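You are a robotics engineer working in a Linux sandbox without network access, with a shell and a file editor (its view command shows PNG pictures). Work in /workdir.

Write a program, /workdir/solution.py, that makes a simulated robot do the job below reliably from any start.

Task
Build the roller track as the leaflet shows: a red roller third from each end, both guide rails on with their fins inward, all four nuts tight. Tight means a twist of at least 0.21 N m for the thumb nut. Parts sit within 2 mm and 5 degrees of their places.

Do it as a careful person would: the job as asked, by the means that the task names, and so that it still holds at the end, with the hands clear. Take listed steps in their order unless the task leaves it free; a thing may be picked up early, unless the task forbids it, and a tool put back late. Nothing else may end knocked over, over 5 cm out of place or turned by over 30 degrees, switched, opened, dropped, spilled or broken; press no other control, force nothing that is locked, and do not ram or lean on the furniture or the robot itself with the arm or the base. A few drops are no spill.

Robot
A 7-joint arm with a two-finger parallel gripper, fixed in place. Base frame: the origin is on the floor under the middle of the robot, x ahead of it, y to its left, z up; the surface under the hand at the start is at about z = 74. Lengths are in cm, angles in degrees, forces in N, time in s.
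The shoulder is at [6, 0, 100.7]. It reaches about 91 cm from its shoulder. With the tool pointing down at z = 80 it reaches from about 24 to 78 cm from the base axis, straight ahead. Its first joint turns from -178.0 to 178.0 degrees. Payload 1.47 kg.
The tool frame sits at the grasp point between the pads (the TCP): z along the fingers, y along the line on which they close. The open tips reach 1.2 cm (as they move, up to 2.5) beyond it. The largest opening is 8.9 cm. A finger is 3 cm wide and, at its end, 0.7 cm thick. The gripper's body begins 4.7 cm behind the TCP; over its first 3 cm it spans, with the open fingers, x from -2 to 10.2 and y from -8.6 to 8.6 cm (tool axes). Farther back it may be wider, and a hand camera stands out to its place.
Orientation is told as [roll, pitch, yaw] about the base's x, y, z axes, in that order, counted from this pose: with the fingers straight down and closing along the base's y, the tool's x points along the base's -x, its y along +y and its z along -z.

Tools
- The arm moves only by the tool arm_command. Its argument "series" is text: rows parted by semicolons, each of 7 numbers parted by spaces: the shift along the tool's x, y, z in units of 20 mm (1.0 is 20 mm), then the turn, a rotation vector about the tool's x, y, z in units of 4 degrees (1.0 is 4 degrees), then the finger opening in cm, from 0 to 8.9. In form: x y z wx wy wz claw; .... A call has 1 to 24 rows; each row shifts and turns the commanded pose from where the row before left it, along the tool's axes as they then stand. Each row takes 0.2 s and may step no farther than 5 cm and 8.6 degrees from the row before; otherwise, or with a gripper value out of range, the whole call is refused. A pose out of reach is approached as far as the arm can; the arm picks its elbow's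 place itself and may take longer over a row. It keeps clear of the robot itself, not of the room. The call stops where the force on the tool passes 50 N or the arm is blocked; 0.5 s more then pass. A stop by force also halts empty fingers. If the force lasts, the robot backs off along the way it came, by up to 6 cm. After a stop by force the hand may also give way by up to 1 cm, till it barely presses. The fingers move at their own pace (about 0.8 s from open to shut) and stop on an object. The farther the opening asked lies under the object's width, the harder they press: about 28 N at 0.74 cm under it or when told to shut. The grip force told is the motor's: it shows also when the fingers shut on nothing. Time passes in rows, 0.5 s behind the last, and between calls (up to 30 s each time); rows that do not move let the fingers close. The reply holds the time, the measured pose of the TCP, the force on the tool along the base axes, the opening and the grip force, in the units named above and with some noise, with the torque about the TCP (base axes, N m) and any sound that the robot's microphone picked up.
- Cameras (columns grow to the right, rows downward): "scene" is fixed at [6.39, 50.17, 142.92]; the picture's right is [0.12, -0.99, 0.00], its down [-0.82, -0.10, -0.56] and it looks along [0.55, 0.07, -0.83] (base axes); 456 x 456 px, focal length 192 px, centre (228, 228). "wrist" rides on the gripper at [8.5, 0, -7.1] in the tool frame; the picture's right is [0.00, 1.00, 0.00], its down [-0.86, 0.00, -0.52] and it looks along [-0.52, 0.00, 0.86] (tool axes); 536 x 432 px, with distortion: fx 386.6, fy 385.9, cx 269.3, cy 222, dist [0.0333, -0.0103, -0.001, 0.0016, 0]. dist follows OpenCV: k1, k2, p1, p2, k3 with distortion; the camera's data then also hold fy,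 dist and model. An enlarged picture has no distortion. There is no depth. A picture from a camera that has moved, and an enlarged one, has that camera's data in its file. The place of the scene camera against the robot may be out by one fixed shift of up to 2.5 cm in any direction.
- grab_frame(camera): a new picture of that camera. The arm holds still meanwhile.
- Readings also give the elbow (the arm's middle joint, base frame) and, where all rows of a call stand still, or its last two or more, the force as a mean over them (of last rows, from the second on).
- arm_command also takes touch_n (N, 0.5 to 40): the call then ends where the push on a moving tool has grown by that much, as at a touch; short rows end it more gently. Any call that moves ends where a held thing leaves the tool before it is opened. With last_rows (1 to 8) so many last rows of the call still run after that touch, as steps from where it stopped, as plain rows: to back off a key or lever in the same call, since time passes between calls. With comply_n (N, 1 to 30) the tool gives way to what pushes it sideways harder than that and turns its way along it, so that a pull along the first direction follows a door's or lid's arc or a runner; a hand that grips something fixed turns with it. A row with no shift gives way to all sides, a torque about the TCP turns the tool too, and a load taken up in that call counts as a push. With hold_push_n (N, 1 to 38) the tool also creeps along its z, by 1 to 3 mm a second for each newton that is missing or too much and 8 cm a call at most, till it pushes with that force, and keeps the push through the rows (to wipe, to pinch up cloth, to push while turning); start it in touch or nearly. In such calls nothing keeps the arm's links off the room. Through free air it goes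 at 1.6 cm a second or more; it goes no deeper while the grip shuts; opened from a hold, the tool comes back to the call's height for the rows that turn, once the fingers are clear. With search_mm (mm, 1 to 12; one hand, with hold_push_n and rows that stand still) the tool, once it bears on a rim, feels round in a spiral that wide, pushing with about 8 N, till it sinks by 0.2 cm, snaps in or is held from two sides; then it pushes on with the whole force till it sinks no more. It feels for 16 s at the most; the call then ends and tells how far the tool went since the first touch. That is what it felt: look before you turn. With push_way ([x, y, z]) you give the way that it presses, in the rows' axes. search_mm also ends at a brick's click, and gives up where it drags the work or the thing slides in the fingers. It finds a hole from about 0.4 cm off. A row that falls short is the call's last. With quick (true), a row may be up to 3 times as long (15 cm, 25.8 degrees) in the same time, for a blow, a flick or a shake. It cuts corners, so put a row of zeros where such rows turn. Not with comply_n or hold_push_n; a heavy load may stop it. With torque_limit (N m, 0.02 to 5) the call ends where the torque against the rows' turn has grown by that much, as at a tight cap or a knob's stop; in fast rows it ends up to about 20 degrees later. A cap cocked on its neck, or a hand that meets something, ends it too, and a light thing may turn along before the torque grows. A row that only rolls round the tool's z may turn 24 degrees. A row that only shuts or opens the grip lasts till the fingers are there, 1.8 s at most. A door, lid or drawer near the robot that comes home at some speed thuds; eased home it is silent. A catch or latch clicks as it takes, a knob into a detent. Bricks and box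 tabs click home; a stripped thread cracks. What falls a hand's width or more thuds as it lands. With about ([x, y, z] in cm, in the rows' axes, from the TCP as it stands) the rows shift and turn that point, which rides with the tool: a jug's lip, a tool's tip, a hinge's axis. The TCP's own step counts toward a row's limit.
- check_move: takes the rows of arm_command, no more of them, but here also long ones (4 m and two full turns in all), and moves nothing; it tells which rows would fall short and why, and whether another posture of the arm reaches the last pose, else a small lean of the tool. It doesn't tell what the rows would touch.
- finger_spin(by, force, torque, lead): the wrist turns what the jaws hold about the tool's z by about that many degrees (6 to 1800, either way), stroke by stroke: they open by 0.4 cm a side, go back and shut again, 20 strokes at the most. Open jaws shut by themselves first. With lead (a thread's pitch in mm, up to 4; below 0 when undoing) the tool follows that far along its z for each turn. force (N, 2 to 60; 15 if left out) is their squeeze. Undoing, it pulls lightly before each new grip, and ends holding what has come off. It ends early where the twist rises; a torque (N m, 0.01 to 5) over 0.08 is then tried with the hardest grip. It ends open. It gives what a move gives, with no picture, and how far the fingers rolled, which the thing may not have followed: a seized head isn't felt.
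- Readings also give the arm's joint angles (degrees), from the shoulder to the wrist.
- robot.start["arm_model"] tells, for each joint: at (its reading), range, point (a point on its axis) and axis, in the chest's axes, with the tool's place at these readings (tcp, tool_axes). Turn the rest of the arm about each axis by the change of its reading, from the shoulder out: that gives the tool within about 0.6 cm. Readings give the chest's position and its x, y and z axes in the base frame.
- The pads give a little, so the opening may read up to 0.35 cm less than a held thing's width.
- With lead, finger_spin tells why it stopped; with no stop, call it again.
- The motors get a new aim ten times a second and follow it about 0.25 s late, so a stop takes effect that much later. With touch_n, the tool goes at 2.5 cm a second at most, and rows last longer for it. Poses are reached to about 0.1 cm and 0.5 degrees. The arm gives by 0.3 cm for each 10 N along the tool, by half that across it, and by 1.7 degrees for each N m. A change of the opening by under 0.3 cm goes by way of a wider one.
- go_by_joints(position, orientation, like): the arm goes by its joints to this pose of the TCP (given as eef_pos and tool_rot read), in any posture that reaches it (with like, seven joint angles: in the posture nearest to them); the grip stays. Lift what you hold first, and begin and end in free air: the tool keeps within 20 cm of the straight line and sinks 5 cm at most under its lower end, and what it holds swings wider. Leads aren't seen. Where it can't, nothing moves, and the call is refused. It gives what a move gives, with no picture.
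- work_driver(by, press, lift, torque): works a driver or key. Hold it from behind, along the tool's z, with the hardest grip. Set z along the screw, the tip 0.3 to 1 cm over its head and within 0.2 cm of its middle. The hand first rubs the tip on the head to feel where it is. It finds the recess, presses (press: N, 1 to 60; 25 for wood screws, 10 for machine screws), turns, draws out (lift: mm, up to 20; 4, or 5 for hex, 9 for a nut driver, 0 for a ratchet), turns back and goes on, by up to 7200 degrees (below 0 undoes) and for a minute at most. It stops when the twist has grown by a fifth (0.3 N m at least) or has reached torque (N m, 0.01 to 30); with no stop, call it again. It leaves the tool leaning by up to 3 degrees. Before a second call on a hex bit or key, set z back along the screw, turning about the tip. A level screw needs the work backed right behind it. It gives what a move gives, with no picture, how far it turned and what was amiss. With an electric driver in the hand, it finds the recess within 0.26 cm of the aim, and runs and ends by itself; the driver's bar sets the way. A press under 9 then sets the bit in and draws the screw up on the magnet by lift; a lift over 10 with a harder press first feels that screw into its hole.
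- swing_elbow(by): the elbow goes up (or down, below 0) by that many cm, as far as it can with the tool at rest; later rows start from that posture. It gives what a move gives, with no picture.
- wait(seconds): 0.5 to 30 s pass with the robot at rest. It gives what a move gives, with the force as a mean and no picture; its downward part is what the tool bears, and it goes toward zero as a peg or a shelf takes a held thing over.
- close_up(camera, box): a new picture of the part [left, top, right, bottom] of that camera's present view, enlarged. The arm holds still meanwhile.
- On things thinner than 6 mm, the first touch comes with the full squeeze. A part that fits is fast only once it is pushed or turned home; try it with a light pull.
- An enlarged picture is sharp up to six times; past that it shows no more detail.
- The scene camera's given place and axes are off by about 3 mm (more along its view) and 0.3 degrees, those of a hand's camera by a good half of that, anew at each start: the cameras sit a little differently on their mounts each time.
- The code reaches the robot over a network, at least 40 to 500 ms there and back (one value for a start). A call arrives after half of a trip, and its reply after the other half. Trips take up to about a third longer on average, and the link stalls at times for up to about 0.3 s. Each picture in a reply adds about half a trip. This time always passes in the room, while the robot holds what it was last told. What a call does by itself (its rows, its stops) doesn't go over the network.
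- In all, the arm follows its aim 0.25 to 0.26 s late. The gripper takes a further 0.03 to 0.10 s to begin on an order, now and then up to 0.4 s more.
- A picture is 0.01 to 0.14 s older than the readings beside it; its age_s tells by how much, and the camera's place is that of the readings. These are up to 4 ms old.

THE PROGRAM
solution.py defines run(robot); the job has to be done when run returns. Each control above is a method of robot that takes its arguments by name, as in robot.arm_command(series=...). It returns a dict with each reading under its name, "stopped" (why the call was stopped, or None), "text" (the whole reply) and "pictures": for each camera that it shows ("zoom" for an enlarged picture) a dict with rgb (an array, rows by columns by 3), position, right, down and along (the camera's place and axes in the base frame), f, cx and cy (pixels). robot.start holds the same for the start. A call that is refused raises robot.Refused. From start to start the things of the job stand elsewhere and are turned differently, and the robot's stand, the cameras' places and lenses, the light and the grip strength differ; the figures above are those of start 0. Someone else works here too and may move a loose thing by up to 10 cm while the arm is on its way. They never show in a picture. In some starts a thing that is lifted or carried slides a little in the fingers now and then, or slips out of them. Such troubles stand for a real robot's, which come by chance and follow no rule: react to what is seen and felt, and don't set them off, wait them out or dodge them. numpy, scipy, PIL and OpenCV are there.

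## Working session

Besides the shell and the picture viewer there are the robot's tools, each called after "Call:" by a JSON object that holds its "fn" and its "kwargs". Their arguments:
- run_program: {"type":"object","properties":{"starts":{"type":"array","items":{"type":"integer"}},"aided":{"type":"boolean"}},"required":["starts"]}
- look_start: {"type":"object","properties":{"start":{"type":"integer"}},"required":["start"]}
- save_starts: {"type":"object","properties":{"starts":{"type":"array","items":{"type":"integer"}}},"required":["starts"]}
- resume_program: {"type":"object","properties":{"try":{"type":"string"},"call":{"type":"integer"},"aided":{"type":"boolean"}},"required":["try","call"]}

Start 0 reads:
t: 0.0
eef_pos: [47.3, 24.77, 109.47]
tool_rot: [0.0, 0.0, 0.0]
force: [0.5, 0.9, 0.1]
ft_torque: [0.02, -0.02, 0.0]
finger_gap: 8.89
finger_force: 0.1
joint angles: [27.3, 0.9, 3.7, 94.9, -0.1, 84.2, -149.0]
elbow: [10.75, 2.64, 129.71]
chest position: [-0.01, -0.01, 100.7]
chest axes: [[1.0, 0.0002, 0.0], [-0.0002, 1.0, 0.0], [0.0, 0.0, 1.0]]
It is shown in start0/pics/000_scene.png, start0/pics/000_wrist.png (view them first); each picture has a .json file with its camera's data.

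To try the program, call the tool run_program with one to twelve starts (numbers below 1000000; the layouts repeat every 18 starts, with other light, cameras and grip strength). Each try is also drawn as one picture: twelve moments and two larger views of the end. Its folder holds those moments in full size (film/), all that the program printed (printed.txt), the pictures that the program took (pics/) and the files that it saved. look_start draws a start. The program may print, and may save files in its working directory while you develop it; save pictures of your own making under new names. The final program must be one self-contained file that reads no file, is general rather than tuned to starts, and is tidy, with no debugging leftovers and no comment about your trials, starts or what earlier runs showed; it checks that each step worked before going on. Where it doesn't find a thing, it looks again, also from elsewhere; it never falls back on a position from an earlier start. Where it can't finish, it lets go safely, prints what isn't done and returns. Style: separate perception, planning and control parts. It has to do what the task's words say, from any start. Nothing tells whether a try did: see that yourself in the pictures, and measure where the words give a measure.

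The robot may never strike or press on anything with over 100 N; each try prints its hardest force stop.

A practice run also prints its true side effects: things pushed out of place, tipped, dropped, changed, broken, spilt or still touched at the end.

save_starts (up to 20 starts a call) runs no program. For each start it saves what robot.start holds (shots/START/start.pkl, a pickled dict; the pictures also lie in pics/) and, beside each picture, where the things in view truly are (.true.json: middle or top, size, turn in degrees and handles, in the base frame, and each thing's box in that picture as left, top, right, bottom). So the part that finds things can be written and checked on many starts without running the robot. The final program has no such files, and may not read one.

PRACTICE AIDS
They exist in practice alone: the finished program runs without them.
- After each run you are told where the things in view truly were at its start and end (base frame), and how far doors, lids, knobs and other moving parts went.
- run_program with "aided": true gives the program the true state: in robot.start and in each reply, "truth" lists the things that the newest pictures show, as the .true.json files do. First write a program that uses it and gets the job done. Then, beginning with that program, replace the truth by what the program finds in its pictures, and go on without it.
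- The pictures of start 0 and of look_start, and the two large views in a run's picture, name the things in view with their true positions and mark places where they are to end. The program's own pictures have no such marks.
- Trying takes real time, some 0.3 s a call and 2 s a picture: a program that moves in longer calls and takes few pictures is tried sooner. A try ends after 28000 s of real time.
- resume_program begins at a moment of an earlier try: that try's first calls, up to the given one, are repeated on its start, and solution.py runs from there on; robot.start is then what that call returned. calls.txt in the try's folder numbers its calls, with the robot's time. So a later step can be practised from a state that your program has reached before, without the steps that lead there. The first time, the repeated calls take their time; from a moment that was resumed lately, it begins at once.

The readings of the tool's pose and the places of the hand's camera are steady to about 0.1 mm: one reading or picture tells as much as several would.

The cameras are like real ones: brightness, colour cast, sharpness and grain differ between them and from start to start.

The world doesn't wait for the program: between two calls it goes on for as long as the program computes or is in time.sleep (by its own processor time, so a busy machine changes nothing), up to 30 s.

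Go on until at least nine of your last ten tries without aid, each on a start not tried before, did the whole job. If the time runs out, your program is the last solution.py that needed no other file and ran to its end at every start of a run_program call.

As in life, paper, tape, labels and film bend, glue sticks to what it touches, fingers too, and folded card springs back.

```bash
cd /workdir && ls -laR . | head -50 && for f in start0/pics/*.json; do echo $f; cat $f; echo; done; nproc; free -g; python3 -c "import cv2, scipy, numpy; print(cv2.__version__, scipy.__version__, numpy.__version__)"
```

```text
.:
total 16
drwxr-xr-x  4 agent agent 4096 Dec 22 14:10 .
drwxr-xr-x 22 root  root  4096 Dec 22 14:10 ..
drwxr-xr-x  2 agent agent 4096 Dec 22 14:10 pics
drwxr-xr-x  3 agent agent 4096 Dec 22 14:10 start0

./pics:
total 8
drwxr-xr-x 2 agent agent 4096 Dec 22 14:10 .
drwxr-xr-x 4 agent agent 4096 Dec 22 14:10 ..

./start0:
total 12
drwxr-xr-x 3 agent agent 4096 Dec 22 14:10 .
drwxr-xr-x 4 agent agent 4096 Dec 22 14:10 ..
drwxr-xr-x 2 agent agent 4096 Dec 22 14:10 pics

./start0/pics:
total 600
drwxr-xr-x 2 agent agent   4096 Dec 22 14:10 .
drwxr-xr-x 3 agent agent   4096 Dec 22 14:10 ..
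-rw-r--r-- 1 agent agent    193 Jan  1  1970 000_scene.json
-rw-r--r-- 1 agent agent 280601 Jan  1  1970 000_scene.png
-rw-r--r-- 1 agent agent    270 Jan  1  1970 000_wrist.json
-rw-r--r-- 1 agent agent 312503 Jan  1  1970 000_wrist.png
start0/pics/000_scene.json
{"position": [6.39, 50.17, 142.92], "right": [0.1189, -0.9929, 0.0], "down": [-0.8241, -0.0987, -0.5578], "along": [0.5539, 0.0663, -0.83], "f": 192.5, "cx": 228.0, "cy": 228.0, "age_s": 0.109}
start0/pics/000_wrist.json
{"position": [38.8, 24.83, 116.52], "right": [-0.0007, 1.0, 0.0009], "down": [0.8555, 0.0001, 0.5178], "along": [0.5178, 0.0011, -0.8555], "f": 386.6, "cx": 269.3, "cy": 222.0, "fy": 385.9, "dist": [0.0333, -0.0103, -0.001, 0.0016, 0], "model": "radial", "age_s": 0.088}
2
               total        used        free      shared  buff/cache   available
Mem:               3           0           3           0           0           3
Swap:              0           0           0
4.12.0 1.16.1 2.3.5
```

View /workdir/start0/pics/000_scene.png

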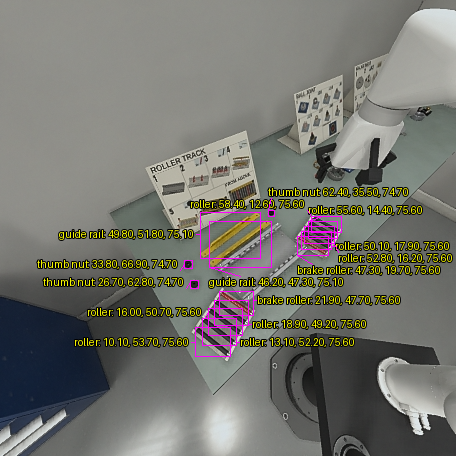

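View /workdir/start0/pics/000_wrist.png

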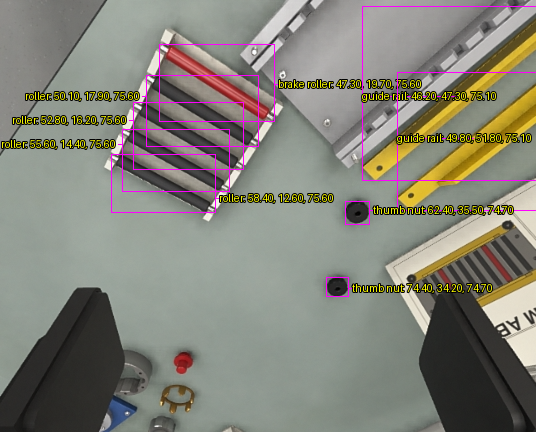

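Call:
{"fn": "save_starts", "kwargs": {"starts": [0,1,2,3,4,5,6,7,8,9,10,11,12,13,14,15,16,17]}}

```text
shots/0: start.pkl, pics/000_scene.true.json, pics/000_wrist.true.json
shots/1: start.pkl, pics/000_scene.true.json, pics/000_wrist.true.json
shots/2: start.pkl, pics/000_scene.true.json, pics/000_wrist.true.json
shots/3: start.pkl, pics/000_scene.true.json, pics/000_wrist.true.json
shots/4: start.pkl, pics/000_scene.true.json, pics/000_wrist.true.json
shots/5: start.pkl, pics/000_scene.true.json, pics/000_wrist.true.json
shots/6: start.pkl, pics/000_scene.true.json, pics/000_wrist.true.json
shots/7: start.pkl, pics/000_scene.true.json, pics/000_wrist.true.json
shots/8: start.pkl, pics/000_scene.true.json, pics/000_wrist.true.json
shots/9: start.pkl, pics/000_scene.true.json, pics/000_wrist.true.json
shots/10: start.pkl, pics/000_scene.true.json, pics/000_wrist.true.json
shots/11: start.pkl, pics/000_scene.true.json, pics/000_wrist.true.json
shots/12: start.pkl, pics/000_scene.true.json, pics/000_wrist.true.json
shots/13: start.pkl, pics/000_scene.true.json, pics/000_wrist.true.json
shots/14: start.pkl, pics/000_scene.true.json, pics/000_wrist.true.json
shots/15: start.pkl, pics/000_scene.true.json, pics/000_wrist.true.json
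shots/16: start.pkl, pics/000_scene.true.json, pics/000_wrist.true.json
shots/17: start.pkl, pics/000_scene.true.json, pics/000_wrist.true.json
```

Call:
{"fn": "look_start", "kwargs": {"start": 1}}

```text
t: 0.0
eef_pos: [12.35, 49.77, 105.71]
tool_rot: [0.0, 0.0, 0.0]
force: [0.2, -0.3, 0.4]
ft_torque: [0.01, 0.03, 0.03]
finger_gap: 8.9
finger_force: 0.1
joint angles: [80.7, 4.4, 2.1, 97.0, -0.2, 78.7, -97.2]
elbow: [6.89, 7.46, 129.29]
chest position: [0.02, -0.01, 100.7]
chest axes: [[1.0, 0.0002, 0.0], [-0.0002, 1.0, 0.0], [0.0, 0.0, 1.0]]
pictures: runs/002_start1/pics/000_scene.png, runs/002_start1/pics/000_wrist.png
```

```bash
cd /workdir && ls -R shots/0 runs; cat shots/0/pics/000_scene.true.json; echo; cat shots/0/pics/000_wrist.true.json; echo; python3 -c "
import pickle
s=pickle.load(open('shots/0/start.pkl','rb'))
for k,v in s.items():
    if k=='pictures':
        for c,p in v.items(): print(c,{a:(b if a!='rgb' else b.shape) for a,b in p.items()})
    else: print(k,v)
"
```

```text
runs:
002_start1

runs/002_start1:
pics

runs/002_start1/pics:
000_scene.json
000_scene.png
000_wrist.json
000_wrist.png

shots/0:
pics
start.pkl

shots/0/pics:
000_scene.json
000_scene.png
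000_scene.true.json
000_wrist.json
000_wrist.png
000_wrist.true.json
{"time_s": 0.0, "things": [{"name": "roller", "centre": [10.1, 53.7, 75.6], "size": [1.4, 12.9, 1.4], "yaw": -27.0, "tilt": 15, "foot_top_z": [74.7, 76.4], "box": [195, 327, 230, 356]}, {"name": "roller", "centre": [13.1, 52.2, 75.6], "size": [1.4, 12.9, 1.4], "yaw": -27.0, "tilt": 15, "foot_top_z": [74.7, 76.4], "box": [202, 318, 236, 345]}, {"name": "brake roller", "centre": [21.9, 47.7, 75.6], "size": [1.4, 12.9, 1.4], "yaw": -27.0, "tilt": 15, "foot_top_z": [74.7, 76.4], "box": [219, 291, 253, 315]}, {"name": "roller", "centre": [16.0, 50.7, 75.6], "size": [1.4, 12.9, 1.4], "yaw": -27.0, "tilt": 15, "foot_top_z": [74.7, 76.4], "box": [208, 308, 242, 335]}, {"name": "roller", "centre": [18.9, 49.2, 75.6], "size": [1.4, 12.9, 1.4], "yaw": -27.0, "tilt": 15, "foot_top_z": [74.7, 76.4], "box": [214, 300, 248, 325]}, {"name": "roller", "centre": [50.1, 17.9, 75.6], "size": [1.4, 12.9, 1.4], "yaw": -32.0, "tilt": 10, "foot_top_z": [74.8, 76.4], "box": [301, 231, 331, 249]}, {"name": "roller", "centre": [52.8, 16.2, 75.6], "size": [1.4, 12.9, 1.4], "yaw": -32.0, "tilt": 10, "foot_top_z": [74.8, 76.4], "box": [304, 226, 334, 243]}, {"name": "brake roller", "centre": [47.3, 19.7, 75.6], "size": [1.4, 12.9, 1.4], "yaw": -32.0, "tilt": 10, "foot_top_z": [74.8, 76.4], "box": [297, 236, 328, 255]}, {"name": "roller", "centre": [55.6, 14.4, 75.6], "size": [1.4, 12.9, 1.4], "yaw": -32.0, "tilt": 10, "foot_top_z": [74.8, 76.4], "box": [308, 221, 337, 238]}, {"name": "roller", "centre": [58.4, 12.6, 75.6], "size": [1.4, 12.9, 1.4], "yaw": -32.0, "tilt": 10, "foot_top_z": [74.8, 76.4], "box": [311, 216, 341, 232]}, {"name": "guide rail", "centre": [46.2, 47.3, 75.1], "size": [31.6, 2.4, 2.3], "yaw": -44.0, "tilt": 0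, "foot_top_z": [74.0, 76.3], "box": [209, 221, 271, 267]}, {"name": "guide rail", "centre": [49.8, 51.8, 75.1], "size": [31.6, 2.4, 2.3], "yaw": 138.0, "tilt": 0, "foot_top_z": [74.0, 76.3], "box": [200, 212, 260, 258]}, {"name": "thumb nut", "centre": [26.7, 62.8, 74.7], "size": [2.8, 2.8, 1.4], "yaw": 122.0, "tilt": 0, "foot_top_z": [74.0, 75.4], "box": [190, 280, 198, 288]}, {"name": "thumb nut", "centre": [33.8, 66.9, 74.7], "size": [2.8, 2.8, 1.4], "yaw": -25.0, "tilt": 0, "foot_top_z": [74.0, 75.4], "box": [184, 260, 192, 268]}, {"name": "thumb nut", "centre": [62.4, 35.5, 74.7], "size": [2.8, 2.8, 1.4], "yaw": -168.0, "tilt": 0, "foot_top_z": [74.0, 75.4], "box": [268, 210, 274, 216]}, {"name": "thumb nut", "centre": [74.4, 34.2, 74.7], "size": [2.8, 2.8, 1.4], "yaw": -82.0, "tilt": 0, "foot_top_z": [74.0, 75.4]}]}
{"time_s": 0.0, "things": [{"name": "roller", "centre": [10.1, 53.7, 75.6], "size": [1.4, 12.9, 1.4], "yaw": -27.0, "tilt": 15, "foot_top_z": [74.7, 76.4]}, {"name": "roller", "centre": [13.1, 52.2, 75.6], "size": [1.4, 12.9, 1.4], "yaw": -27.0, "tilt": 15, "foot_top_z": [74.7, 76.4]}, {"name": "brake roller", "centre": [21.9, 47.7, 75.6], "size": [1.4, 12.9, 1.4], "yaw": -27.0, "tilt": 15, "foot_top_z": [74.7, 76.4]}, {"name": "roller", "centre": [16.0, 50.7, 75.6], "size": [1.4, 12.9, 1.4], "yaw": -27.0, "tilt": 15, "foot_top_z": [74.7, 76.4]}, {"name": "roller", "centre": [18.9, 49.2, 75.6], "size": [1.4, 12.9, 1.4], "yaw": -27.0, "tilt": 15, "foot_top_z": [74.7, 76.4]}, {"name": "roller", "centre": [50.1, 17.9, 75.6], "size": [1.4, 12.9, 1.4], "yaw": -32.0, "tilt": 10, "foot_top_z": [74.8, 76.4], "box": [146, 75, 258, 146]}, {"name": "roller", "centre": [52.8, 16.2, 75.6], "size": [1.4, 12.9, 1.4], "yaw": -32.0, "tilt": 10, "foot_top_z": [74.8, 76.4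], "box": [133, 102, 243, 169]}, {"name": "brake roller", "centre": [47.3, 19.7, 75.6], "size": [1.4, 12.9, 1.4], "yaw": -32.0, "tilt": 10, "foot_top_z": [74.8, 76.4], "box": [159, 44, 274, 121]}, {"name": "roller", "centre": [55.6, 14.4, 75.6], "size": [1.4, 12.9, 1.4], "yaw": -32.0, "tilt": 10, "foot_top_z": [74.8, 76.4], "box": [122, 129, 229, 191]}, {"name": "roller", "centre": [58.4, 12.6, 75.6], "size": [1.4, 12.9, 1.4], "yaw": -32.0, "tilt": 10, "foot_top_z": [74.8, 76.4], "box": [111, 154, 215, 212]}, {"name": "guide rail", "centre": [46.2, 47.3, 75.1], "size": [31.6, 2.4, 2.3], "yaw": -44.0, "tilt": 0, "foot_top_z": [74.0, 76.3], "box": [362, 6, 550, 180]}, {"name": "guide rail", "centre": [49.8, 51.8, 75.1], "size": [31.6, 2.4, 2.3], "yaw": 138.0, "tilt": 0, "foot_top_z": [74.0, 76.3], "box": [397, 72, 549, 210]}, {"name": "thumb nut", "centre": [26.7, 62.8, 74.7], "size": [2.8, 2.8, 1.4], "yaw": 122.0, "tilt": 0, "foot_top_z": [74.0, 75.4]}, {"name": "thumb nut", "centre": [33.8, 66.9, 74.7], "size": [2.8, 2.8, 1.4], "yaw": -25.0, "tilt": 0, "foot_top_z": [74.0, 75.4]}, {"name": "thumb nut", "centre": [62.4, 35.5, 74.7], "size": [2.8, 2.8, 1.4], "yaw": -168.0, "tilt": 0, "foot_top_z": [74.0, 75.4], "box": [345, 201, 369, 224]}, {"name": "thumb nut", "centre": [74.4, 34.2, 74.7], "size": [2.8, 2.8, 1.4], "yaw": -82.0, "tilt": 0, "foot_top_z": [74.0, 75.4], "box": [326, 277, 348, 296]}]}
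stopped None
text t: 0.0
eef_pos: [47.3, 24.77, 109.47]
tool_rot: [0.0, 0.0, 0.0]
force: [0.5, 0.9, 0.1]
ft_torque: [0.02, -0.02, 0.0]
finger_gap: 8.89
finger_force: 0.1
joint angles: [27.3, 0.9, 3.7, 94.9, -0.1, 84.2, -149.0]
elbow: [10.75, 2.64, 129.71]
chest position: [-0.01, -0.01, 100.7]
chest axes: [[1.0, 0.0002, 0.0], [-0.0002, 1.0, 0.0], [0.0, 0.0, 1.0]]
t 0.0
eef_pos [47.3, 24.77, 109.47]
tool_rot [0.0, 0.0, 0.0]
force [0.5, 0.9, 0.1]
ft_torque [0.02, -0.02, 0.0]
finger_gap 8.89
finger_force 0.1
joint angles [27.3, 0.9, 3.7, 94.9, -0.1, 84.2, -149.0]
elbow [10.75, 2.64, 129.71]
chest position [-0.01, -0.01, 100.7]
chest axes [[1.0, 0.0002, 0.0], [-0.0002, 1.0, 0.0], [0.0, 0.0, 1.0]]
scene {'position': array([  6.39,  50.17, 142.92]), 'right': array([ 0.1189, -0.9929,  0.    ]), 'down': array([-0.8241, -0.0987, -0.5578]), 'along': array([ 0.5539,  0.0663, -0.83  ]), 'f': 192.5, 'cx': 228.0, 'cy': 228.0, 'age_s': 0.109, 'rgb': (456, 456, 3)}
wrist {'position': array([ 38.8 ,  24.83, 116.52]), 'right': array([-7.e-04,  1.e+00,  9.e-04]), 'down': array([8.555e-01, 1.000e-04, 5.178e-01]), 'along': array([ 0.5178,  0.0011, -0.8555]), 'f': 386.6, 'cx': 269.3, 'cy': 222.0, 'fy': 385.9, 'dist': array([ 0.0333, -0.0103, -0.001 ,  0.0016,  0.    ]), 'model': 'radial', 'age_s': 0.088, 'rgb': (432, 536, 3)}
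arm_model {'at': [27.3, 0.89, 3.68, 94.92, -0.06, 84.18, -149.02], 'range': [[-175.0, 175.0], [-116.0, 118.0], [-175.0, 175.0], [-3.0, 181.0], [-175.0, 175.0], [-95.0, 178.0], [-175.0, 175.0]], 'point': [[6.0, 0.0, 0.0], [6.0, 0.0, 0.0], [6.41, 0.21, 29.3], [10.91, 2.91, 29.21], [40.79, 20.85, 33.46], [40.79, 20.85, 33.46], [47.31, 24.76, 23.76]], 'axis': [[0.0, 0.0, 1.0], [-0.4586, 0.8886, 0.0], [0.0138, 0.0071, 0.9999], [-0.5148, 0.8573, 0.001], [0.8529, 0.5122, -0.1013], [-0.5148, 0.8573, -0.0001], [0.0001, 0.0, -1.0]], 'slides': [False, False, False, False, False, False, False], 'tcp': [47.31, 24.76, 8.78], 'tool_axes': [[-1.0, -0.0002, -0.0001], [-0.0002, 1.0, 0.0], [0.0001, 0.0, -1.0]]}
```

View /workdir/runs/002_start1/pics/000_scene.png

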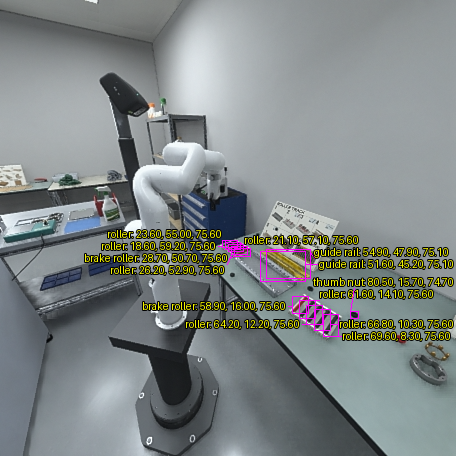

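View /workdir/runs/002_start1/pics/000_wrist.png

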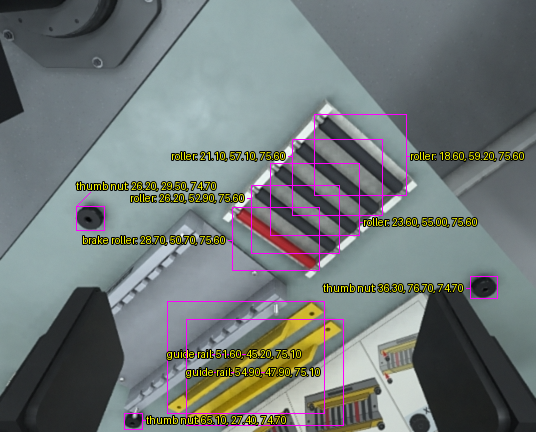

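```bash
cd /workdir && mkdir -p dev && cat > dev/mont.py <<'E'
import pickle, numpy as np, cv2, json
for cam in ['scene','wrist']:
  for part in range(2):
    ims=[]
    for i in range(part*9,part*9+9):
        s=pickle.load(open(f'shots/{i}/start.pkl','rb'))
        im=s['pictures'][cam]['rgb'][:,:,::-1].copy()
        cv2.putText(im,str(i),(5,25),0,0.9,(0,0,255),2)
        H,W=(456,456) if cam=='scene' else (432,536)
        if im.shape[:2]!=(H,W): print(i,cam,im.shape); im=cv2.resize(im,(W,H))
        ims.append(im)
    cv2.imwrite(f'dev/m_{cam}{part}.png',np.vstack([np.hstack(ims[r*3:r*3+3]) for r in range(3)]))
for i in range(18):
    s=pickle.load(open(f'shots/{i}/start.pkl','rb'))
    p=s['pictures']['scene']; w=s['pictures']['wrist']
    print(i,s['eef_pos'],s['tool_rot'],s['joint angles'],s['chest position'],p['position'],p['f'],w['f'],w['cx'],w['cy'],w['dist'])
    T={}
    for c in ['scene','wrist']:
        for t in json.load(open(f'shots/{i}/pics/000_{c}.true.json'))['things']:
            T[(t['name'],tuple(t['centre']))]=t
    for k,t in T.items():
        if t['name']!='roller': print('    ',t['name'],t['centre'],t['yaw'],t['size'], 'r=%.0f'%np.hypot(*t['centre'][:2]))
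    print('    n rollers',sum(t['name']=='roller' for t in T.values()))
E
python3 dev/mont.py
```

```text
0 [47.3, 24.77, 109.47] [0.0, 0.0, 0.0] [27.3, 0.9, 3.7, 94.9, -0.1, 84.2, -149.0] [-0.01, -0.01, 100.7] [  6.39  50.17 142.92] 192.5 386.6 269.3 222.0 [ 0.0333 -0.0103 -0.001   0.0016  0.    ]
     brake roller [21.9, 47.7, 75.6] -27.0 [1.4, 12.9, 1.4] r=52
     brake roller [47.3, 19.7, 75.6] -32.0 [1.4, 12.9, 1.4] r=51
     guide rail [46.2, 47.3, 75.1] -44.0 [31.6, 2.4, 2.3] r=66
     guide rail [49.8, 51.8, 75.1] 138.0 [31.6, 2.4, 2.3] r=72
     thumb nut [26.7, 62.8, 74.7] 122.0 [2.8, 2.8, 1.4] r=68
     thumb nut [33.8, 66.9, 74.7] -25.0 [2.8, 2.8, 1.4] r=75
     thumb nut [62.4, 35.5, 74.7] -168.0 [2.8, 2.8, 1.4] r=72
     thumb nut [74.4, 34.2, 74.7] -82.0 [2.8, 2.8, 1.4] r=82
    n rollers 8
1 [12.35, 49.77, 105.71] [0.0, 0.0, 0.0] [80.7, 4.4, 2.1, 97.0, -0.2, 78.7, -97.2] [0.02, -0.01, 100.7] [ 39.55 -47.82 143.86] 189.4 386.6 269.3 222.0 [ 0.0333 -0.0103 -0.001   0.0016  0.    ]
     brake roller [28.7, 50.7, 75.6] -40.0 [1.4, 12.9, 1.4] r=58
     brake roller [58.9, 16.0, 75.6] -36.0 [1.4, 12.9, 1.4] r=61
     guide rail [51.6, 45.2, 75.1] -45.0 [31.6, 2.4, 2.3] r=69
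     guide rail [54.9, 47.9, 75.1] 135.0 [31.6, 2.4, 2.3] r=73
     thumb nut [26.2, 29.5, 74.7] -85.0 [2.8, 2.8, 1.4] r=39
     thumb nut [36.3, 76.7, 74.7] -13.0 [2.8, 2.8, 1.4] r=85
     thumb nut [65.1, 27.4, 74.7] -33.0 [2.8, 2.8, 1.4] r=71
     thumb nut [80.5, 15.7, 74.7] -18.0 [2.8, 2.8, 1.4] r=82
    n rollers 8
2 [44.43, 28.18, 103.24] [0.0, 0.0, -0.1] [36.0, -0.5, 0.3, 106.7, 0.0, 73.8, -143.7] [0.0, -0.0, 100.7] [ 40.81 -63.57 143.11] 173.7 386.6 269.3 222.0 [ 0.0333 -0.0103 -0.001   0.0016  0.    ]
     brake roller [39.9, 14.6, 75.6] -89.0 [1.4, 12.9, 1.4] r=42
     brake roller [34.6, -26.9, 75.6] -92.0 [1.4, 12.9, 1.4] r=44
     guide rail [56.2, -4.5, 75.1] -83.0 [31.6, 2.4, 2.3] r=56
     guide rail [62.7, -5.0, 75.1] 90.0 [31.6, 2.4, 2.3] r=63
     thumb nut [55.4, 24.4, 74.7] 31.0 [2.8, 2.8, 1.4] r=61
     thumb nut [53.9, 19.1, 74.7] 100.0 [2.8, 2.8, 1.4] r=57
     thumb nut [44.8, -29.0, 74.7] -120.0 [2.8, 2.8, 1.4] r=53
     thumb nut [61.4, -44.3, 74.7] -136.0 [2.8, 2.8, 1.4] r=76
    n rollers 8
3 [48.96, 2.02, 100.8] [-0.1, 0.0, 0.0] [87.2, -35.6, -68.5, 117.8, -33.5, 79.0, -149.7] [-0.0, -0.0, 100.7] [ 22.38  48.74 126.88] 152.8 386.6 269.3 222.0 [ 0.0333 -0.0103 -0.001   0.0016  0.    ]
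     brake roller [31.5, 37.3, 75.6] -36.0 [1.4, 12.9, 1.4] r=49
     brake roller [56.6, 4.0, 75.6] -59.0 [1.4, 12.9, 1.4] r=57
     guide rail [54.0, 31.3, 75.1] -45.0 [31.6, 2.4, 2.3] r=62
     guide rail [59.2, 34.9, 75.1] 139.0 [31.6, 2.4, 2.3] r=69
     thumb nut [49.4, 53.1, 74.7] -143.0 [2.8, 2.8, 1.4] r=73
     thumb nut [33.4, 57.9, 74.7] 15.0 [2.8, 2.8, 1.4] r=67
     thumb nut [72.8, 19.4, 74.7] -154.0 [2.8, 2.8, 1.4] r=75
     thumb nut [80.0, 10.4, 74.7] 35.0 [2.8, 2.8, 1.4] r=81
    n rollers 8
4 [12.64, 39.32, 100.28] [0.0, 0.0, 0.0] [79.9, -14.8, 0.4, 126.5, 0.1, 68.4, -99.7] [-0.01, -0.0, 100.72] [ 39.54  49.24 142.67] 188.3 386.6 269.3 222.0 [ 0.0333 -0.0103 -0.001   0.0016  0.    ]
     brake roller [29.8, 44.0, 75.6] -37.0 [1.4, 12.9, 1.4] r=53
     brake roller [55.1, 8.2, 75.6] -47.0 [1.4, 12.9, 1.4] r=56
     guide rail [51.4, 45.1, 75.1] -43.0 [31.6, 2.4, 2.3] r=68
     guide rail [62.7, 44.4, 75.1] 138.0 [31.6, 2.4, 2.3] r=77
     thumb nut [35.3, 58.3, 74.7] 15.0 [2.8, 2.8, 1.4] r=68
     thumb nut [30.8, 61.5, 74.7] 48.0 [2.8, 2.8, 1.4] r=69
     thumb nut [66.9, 25.8, 74.7] 39.0 [2.8, 2.8, 1.4] r=72
     thumb nut [80.1, 3.5, 74.7] 109.0 [2.8, 2.8, 1.4] r=80
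    n rollers 8
5 [27.05, 36.53, 100.39] [0.0, 0.0, 0.0] [59.8, -10.4, 0.2, 122.0, 0.0, 68.4, -120.0] [0.02, -0.0, 100.69] [ 39.56  63.89 126.8 ] 178.4 386.6 269.3 222.0 [ 0.0333 -0.0103 -0.001   0.0016  0.    ]
     brake roller [10.7, 52.6, 75.6] -36.0 [1.4, 12.9, 1.4] r=54
     brake roller [39.9, 20.1, 75.6] -40.0 [1.4, 12.9, 1.4] r=45
     guide rail [33.9, 52.5, 75.1] -41.0 [31.6, 2.4, 2.3] r=62
     guide rail [39.5, 56.1, 75.1] 134.0 [31.6, 2.4, 2.3] r=69
     thumb nut [21.5, 68.6, 74.7] -93.0 [2.8, 2.8, 1.4] r=72
     thumb nut [15.4, 74.0, 74.7] 72.0 [2.8, 2.8, 1.4] r=76
     thumb nut [52.6, 34.7, 74.7] -133.0 [2.8, 2.8, 1.4] r=63
     thumb nut [62.4, 32.1, 74.7] 25.0 [2.8, 2.8, 1.4] r=70
    n rollers 8
6 [41.4, 3.22, 102.4] [0.0, 0.0, 0.0] [79.1, -49.0, -52.6, 128.0, -36.9, 87.6, -139.6] [0.02, -0.01, 100.7] [ 23.08 -48.51 127.3 ] 211.5 386.6 269.3 222.0 [ 0.0333 -0.0103 -0.001   0.0016  0.    ]
     brake roller [40.1, 17.6, 75.6] -89.0 [1.4, 12.9, 1.4] r=44
     brake roller [44.3, -22.2, 75.6] -75.0 [1.4, 12.9, 1.4] r=50
     guide rail [61.2, 0.0, 75.1] -88.0 [31.6, 2.4, 2.3] r=61
     guide rail [70.2, 2.1, 75.1] 84.0 [31.6, 2.4, 2.3] r=70
     thumb nut [38.1, 36.0, 74.7] -179.0 [2.8, 2.8, 1.4] r=52
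     thumb nut [62.4, -22.7, 74.7] -141.0 [2.8, 2.8, 1.4] r=66
     thumb nut [67.2, -30.9, 74.7] 137.0 [2.8, 2.8, 1.4] r=74
     roller rest [40.0, 24.1, 74.9] -89.0 [16.4, 13.2, 1.9] r=47
    n rollers 8
7 [12.57, 37.93, 107.16] [0.0, 0.0, 0.0] [78.6, -18.2, 1.3, 118.3, 0.4, 80.0, -100.2] [-0.01, -0.01, 100.7] [  6.07  50.02 142.75] 180.3 386.6 269.3 222.0 [ 0.0333 -0.0103 -0.001   0.0016  0.    ]
     brake roller [29.8, 43.4, 75.6] -56.0 [1.4, 12.9, 1.4] r=53
     brake roller [60.9, 17.6, 75.6] -45.0 [1.4, 12.9, 1.4] r=63
     guide rail [54.6, 43.9, 75.1] -46.0 [31.6, 2.4, 2.3] r=70
     guide rail [63.4, 43.9, 75.1] 131.0 [31.6, 2.4, 2.3] r=77
     thumb nut [38.4, 57.9, 74.7] -35.0 [2.8, 2.8, 1.4] r=69
     thumb nut [47.1, 67.1, 74.7] 119.0 [2.8, 2.8, 1.4] r=82
     thumb nut [72.3, 23.9, 74.7] -154.0 [2.8, 2.8, 1.4] r=76
     roller rest [26.1, 48.8, 74.9] -56.0 [16.4, 13.2, 1.9] r=55
    n rollers 8
8 [38.97, 3.96, 106.81] [0.0, 0.0, 0.0] [75.6, -48.4, -44.7, 124.8, -31.8, 93.3, -139.7] [0.01, -0.0, 100.7] [ 40.09  63.38 127.1 ] 154.9 386.6 269.3 222.0 [ 0.0333 -0.0103 -0.001   0.0016  0.    ]
     brake roller [25.0, 45.4, 75.6] -48.0 [1.4, 12.9, 1.4] r=52
     brake roller [54.5, 19.3, 75.6] -54.0 [1.4, 12.9, 1.4] r=58
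     guide rail [52.4, 43.7, 75.1] -41.0 [31.6, 2.4, 2.3] r=68
     guide rail [58.3, 46.7, 75.1] 134.0 [31.6, 2.4, 2.3] r=75
     thumb nut [36.2, 56.2, 74.7] -131.0 [2.8, 2.8, 1.4] r=67
     thumb nut [41.4, 74.6, 74.7] 62.0 [2.8, 2.8, 1.4] r=85
     thumb nut [64.9, 26.9, 74.7] 42.0 [2.8, 2.8, 1.4] r=70
     thumb nut [76.6, 33.8, 74.7] -100.0 [2.8, 2.8, 1.4] r=84
    n rollers 8
9 [16.87, 31.8, 105.15] [0.0, 0.0, 0.0] [67.7, -27.9, 2.7, 129.4, 1.3, 78.5, -110.2] [0.0, -0.01, 100.69] [ 39.92  63.73 142.84] 187.9 386.6 269.3 222.0 [ 0.0333 -0.0103 -0.001   0.0016  0.    ]
     brake roller [18.4, 40.6, 75.6] -45.0 [1.4, 12.9, 1.4] r=45
     brake roller [50.0, 13.6, 75.6] -48.0 [1.4, 12.9, 1.4] r=52
     guide rail [50.0, 34.3, 75.1] -49.0 [31.6, 2.4, 2.3] r=61
     guide rail [53.0, 45.8, 75.1] 125.0 [31.6, 2.4, 2.3] r=70
     thumb nut [28.7, 56.4, 74.7] 24.0 [2.8, 2.8, 1.4] r=63
     thumb nut [24.4, 51.5, 74.7] 177.0 [2.8, 2.8, 1.4] r=57
     thumb nut [68.1, 31.8, 74.7] -123.0 [2.8, 2.8, 1.4] r=75
     thumb nut [73.0, 13.0, 74.7] 76.0 [2.8, 2.8, 1.4] r=74
    n rollers 8
10 [52.8, -4.76, 101.21] [0.0, 0.0, 0.0] [96.7, -48.8, -75.2, 107.4, -46.7, 89.3, -150.6] [-0.01, -0.0, 100.72] [ 22.36  63.61 142.95] 200.1 386.6 269.3 222.0 [ 0.0333 -0.0103 -0.001   0.0016  0.    ]
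     brake roller [20.1, 42.0, 75.6] -50.0 [1.4, 12.9, 1.4] r=47
     brake roller [55.7, 17.2, 75.6] -26.0 [1.4, 12.9, 1.4] r=58
     guide rail [48.4, 45.4, 75.1] -51.0 [31.6, 2.4, 2.3] r=66
     guide rail [53.9, 49.5, 75.1] 138.0 [31.6, 2.4, 2.3] r=73
     thumb nut [31.2, 58.6, 74.7] 25.0 [2.8, 2.8, 1.4] r=66
     thumb nut [23.1, 61.6, 74.7] 33.0 [2.8, 2.8, 1.4] r=66
     thumb nut [66.8, 26.9, 74.7] -157.0 [2.8, 2.8, 1.4] r=72
     thumb nut [77.1, 22.0, 74.7] -122.0 [2.8, 2.8, 1.4] r=80
    n rollers 8
11 [8.35, 35.73, 106.91] [0.0, 0.0, 0.0] [85.8, -23.5, 0.3, 123.1, 0.1, 80.4, -93.9] [-0.0, 0.02, 100.7] [ 39.54 -62.71 128.11] 170.0 386.6 269.3 222.0 [ 0.0333 -0.0103 -0.001   0.0016  0.    ]
     brake roller [34.0, 47.4, 75.6] -47.0 [1.4, 12.9, 1.4] r=58
     brake roller [63.6, 21.6, 75.6] -63.0 [1.4, 12.9, 1.4] r=67
     guide rail [62.4, 40.0, 75.1] -43.0 [31.6, 2.4, 2.3] r=74
     guide rail [56.8, 53.5, 75.1] 137.0 [31.6, 2.4, 2.3] r=78
     thumb nut [35.9, 73.3, 74.7] -58.0 [2.8, 2.8, 1.4] r=82
     thumb nut [47.5, 16.9, 74.7] -43.0 [2.8, 2.8, 1.4] r=50
     roller rest [29.6, 52.2, 74.9] -47.0 [16.4, 13.2, 1.9] r=60
    n rollers 8
12 [46.25, -2.08, 108.61] [0.0, 0.0, 0.0] [-90.1, -44.5, 58.3, 109.8, 36.8, 96.0, 143.5] [-0.01, -0.0, 100.7] [ 22.78  49.17 126.78] 152.8 386.6 269.3 222.0 [ 0.0333 -0.0103 -0.001   0.0016  0.    ]
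     brake roller [29.1, 43.2, 75.6] -34.0 [1.4, 12.9, 1.4] r=52
     brake roller [59.4, 16.7, 75.6] -54.0 [1.4, 12.9, 1.4] r=62
     guide rail [53.5, 38.8, 75.1] -42.0 [31.6, 2.4, 2.3] r=66
     guide rail [53.2, 50.4, 75.1] 134.0 [31.6, 2.4, 2.3] r=73
     thumb nut [37.2, 56.7, 74.7] -91.0 [2.8, 2.8, 1.4] r=68
     thumb nut [32.0, 65.3, 74.7] -123.0 [2.8, 2.8, 1.4] r=73
     thumb nut [72.5, 19.4, 74.7] 96.0 [2.8, 2.8, 1.4] r=75
     thumb nut [65.3, -6.0, 74.7] -2.0 [2.8, 2.8, 1.4] r=66
    n rollers 8
13 [37.78, 10.35, 109.28] [0.0, 0.0, 0.0] [63.9, -34.8, -32.2, 121.7, -17.7, 88.8, -143.1] [-0.01, -0.02, 100.69] [ 22.47  63.25 127.28] 166.0 386.6 269.3 222.0 [ 0.0333 -0.0103 -0.001   0.0016  0.    ]
     brake roller [22.3, 37.5, 75.6] -37.0 [1.4, 12.9, 1.4] r=44
     brake roller [54.0, 9.6, 75.6] -58.0 [1.4, 12.9, 1.4] r=55
     guide rail [53.4, 35.7, 75.1] -45.0 [31.6, 2.4, 2.3] r=64
     guide rail [57.8, 40.3, 75.1] 135.0 [31.6, 2.4, 2.3] r=70
     thumb nut [32.0, 20.0, 74.7] 76.0 [2.8, 2.8, 1.4] r=38
     thumb nut [40.4, 60.4, 74.7] 49.0 [2.8, 2.8, 1.4] r=73
     thumb nut [66.9, 15.5, 74.7] 106.0 [2.8, 2.8, 1.4] r=69
     thumb nut [82.1, 18.7, 74.7] 133.0 [2.8, 2.8, 1.4] r=84
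    n rollers 8
14 [30.47, 31.42, 101.66] [0.0, 0.0, 0.0] [51.4, -15.3, 0.6, 124.6, 0.2, 70.7, -128.1] [0.02, -0.0, 100.69] [ 22.69  63.9  126.86] 191.0 386.6 269.3 222.0 [ 0.0333 -0.0103 -0.001   0.0016  0.    ]
     brake roller [26.4, 52.9, 75.6] -50.0 [1.4, 12.9, 1.4] r=59
     brake roller [55.7, 22.6, 75.6] -56.0 [1.4, 12.9, 1.4] r=60
     guide rail [56.5, 43.8, 75.1] -46.0 [31.6, 2.4, 2.3] r=71
     guide rail [54.0, 54.4, 75.1] 130.0 [31.6, 2.4, 2.3] r=77
     thumb nut [29.4, 67.6, 74.7] 12.0 [2.8, 2.8, 1.4] r=74
     thumb nut [31.8, 79.2, 74.7] -65.0 [2.8, 2.8, 1.4] r=85
     thumb nut [70.2, 38.4, 74.7] -4.0 [2.8, 2.8, 1.4] r=80
     thumb nut [69.4, 25.2, 74.7] 158.0 [2.8, 2.8, 1.4] r=74
    n rollers 8
15 [41.53, -11.43, 110.38] [0.0, 0.0, 0.0] [-34.5, -20.5, 13.3, 114.4, 4.6, 85.7, 157.6] [-0.0, -0.01, 100.69] [  6.42 -48.56 143.53] 188.4 386.6 269.3 222.0 [ 0.0333 -0.0103 -0.001   0.0016  0.    ]
     brake roller [45.3, 15.2, 75.6] -87.0 [1.4, 12.9, 1.4] r=48
     brake roller [44.1, -26.3, 75.6] -62.0 [1.4, 12.9, 1.4] r=51
     guide rail [65.6, -8.1, 75.1] -90.0 [31.6, 2.4, 2.3] r=66
     guide rail [70.5, -7.3, 75.1] 88.0 [31.6, 2.4, 2.3] r=71
     thumb nut [60.7, 14.1, 74.7] 3.0 [2.8, 2.8, 1.4] r=62
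     thumb nut [67.6, -29.8, 74.7] 44.0 [2.8, 2.8, 1.4] r=74
     thumb nut [65.6, -43.6, 74.7] -142.0 [2.8, 2.8, 1.4] r=79
     roller rest [47.2, -32.1, 74.9] -62.0 [16.4, 13.2, 1.9] r=57
    n rollers 8
16 [38.79, 5.16, 108.68] [0.0, 0.0, 0.0] [81.3, -49.6, -44.5, 121.3, -32.6, 97.3, -135.9] [-0.02, -0.0, 100.7] [  6.28  63.98 143.11] 210.5 386.6 269.3 222.0 [ 0.0333 -0.0103 -0.001   0.0016  0.    ]
     brake roller [24.0, 45.5, 75.6] -40.0 [1.4, 12.9, 1.4] r=51
     brake roller [48.6, 16.3, 75.6] -52.0 [1.4, 12.9, 1.4] r=51
     guide rail [57.0, 38.9, 75.1] -43.0 [31.6, 2.4, 2.3] r=69
     guide rail [55.8, 48.6, 75.1] 132.0 [31.6, 2.4, 2.3] r=74
     thumb nut [34.4, 59.4, 74.7] 157.0 [2.8, 2.8, 1.4] r=69
     thumb nut [26.9, 65.5, 74.7] 162.0 [2.8, 2.8, 1.4] r=71
     thumb nut [31.6, 26.7, 74.7] -47.0 [2.8, 2.8, 1.4] r=41
     thumb nut [80.0, 27.2, 74.7] -117.0 [2.8, 2.8, 1.4] r=84
    n rollers 8
17 [39.13, -3.7, 105.56] [0.0, 0.0, 0.0] [69.5, -54.6, -47.7, 126.0, -37.3, 95.9, -147.5] [-0.02, -0.01, 100.7] [ 40.36  63.73 142.88] 179.5 386.6 269.3 222.0 [ 0.0333 -0.0103 -0.001   0.0016  0.    ]
     brake roller [25.2, 44.1, 75.6] -52.0 [1.4, 12.9, 1.4] r=51
     brake roller [61.2, 22.0, 75.6] -53.0 [1.4, 12.9, 1.4] r=65
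     guide rail [50.6, 47.3, 75.1] -46.0 [31.6, 2.4, 2.3] r=69
     guide rail [54.9, 52.5, 75.1] 137.0 [31.6, 2.4, 2.3] r=76
     thumb nut [32.2, 31.5, 74.7] -45.0 [2.8, 2.8, 1.4] r=45
     thumb nut [36.2, 67.7, 74.7] 61.0 [2.8, 2.8, 1.4] r=77
     thumb nut [68.3, 37.5, 74.7] -86.0 [2.8, 2.8, 1.4] r=78
    n rollers 8
```

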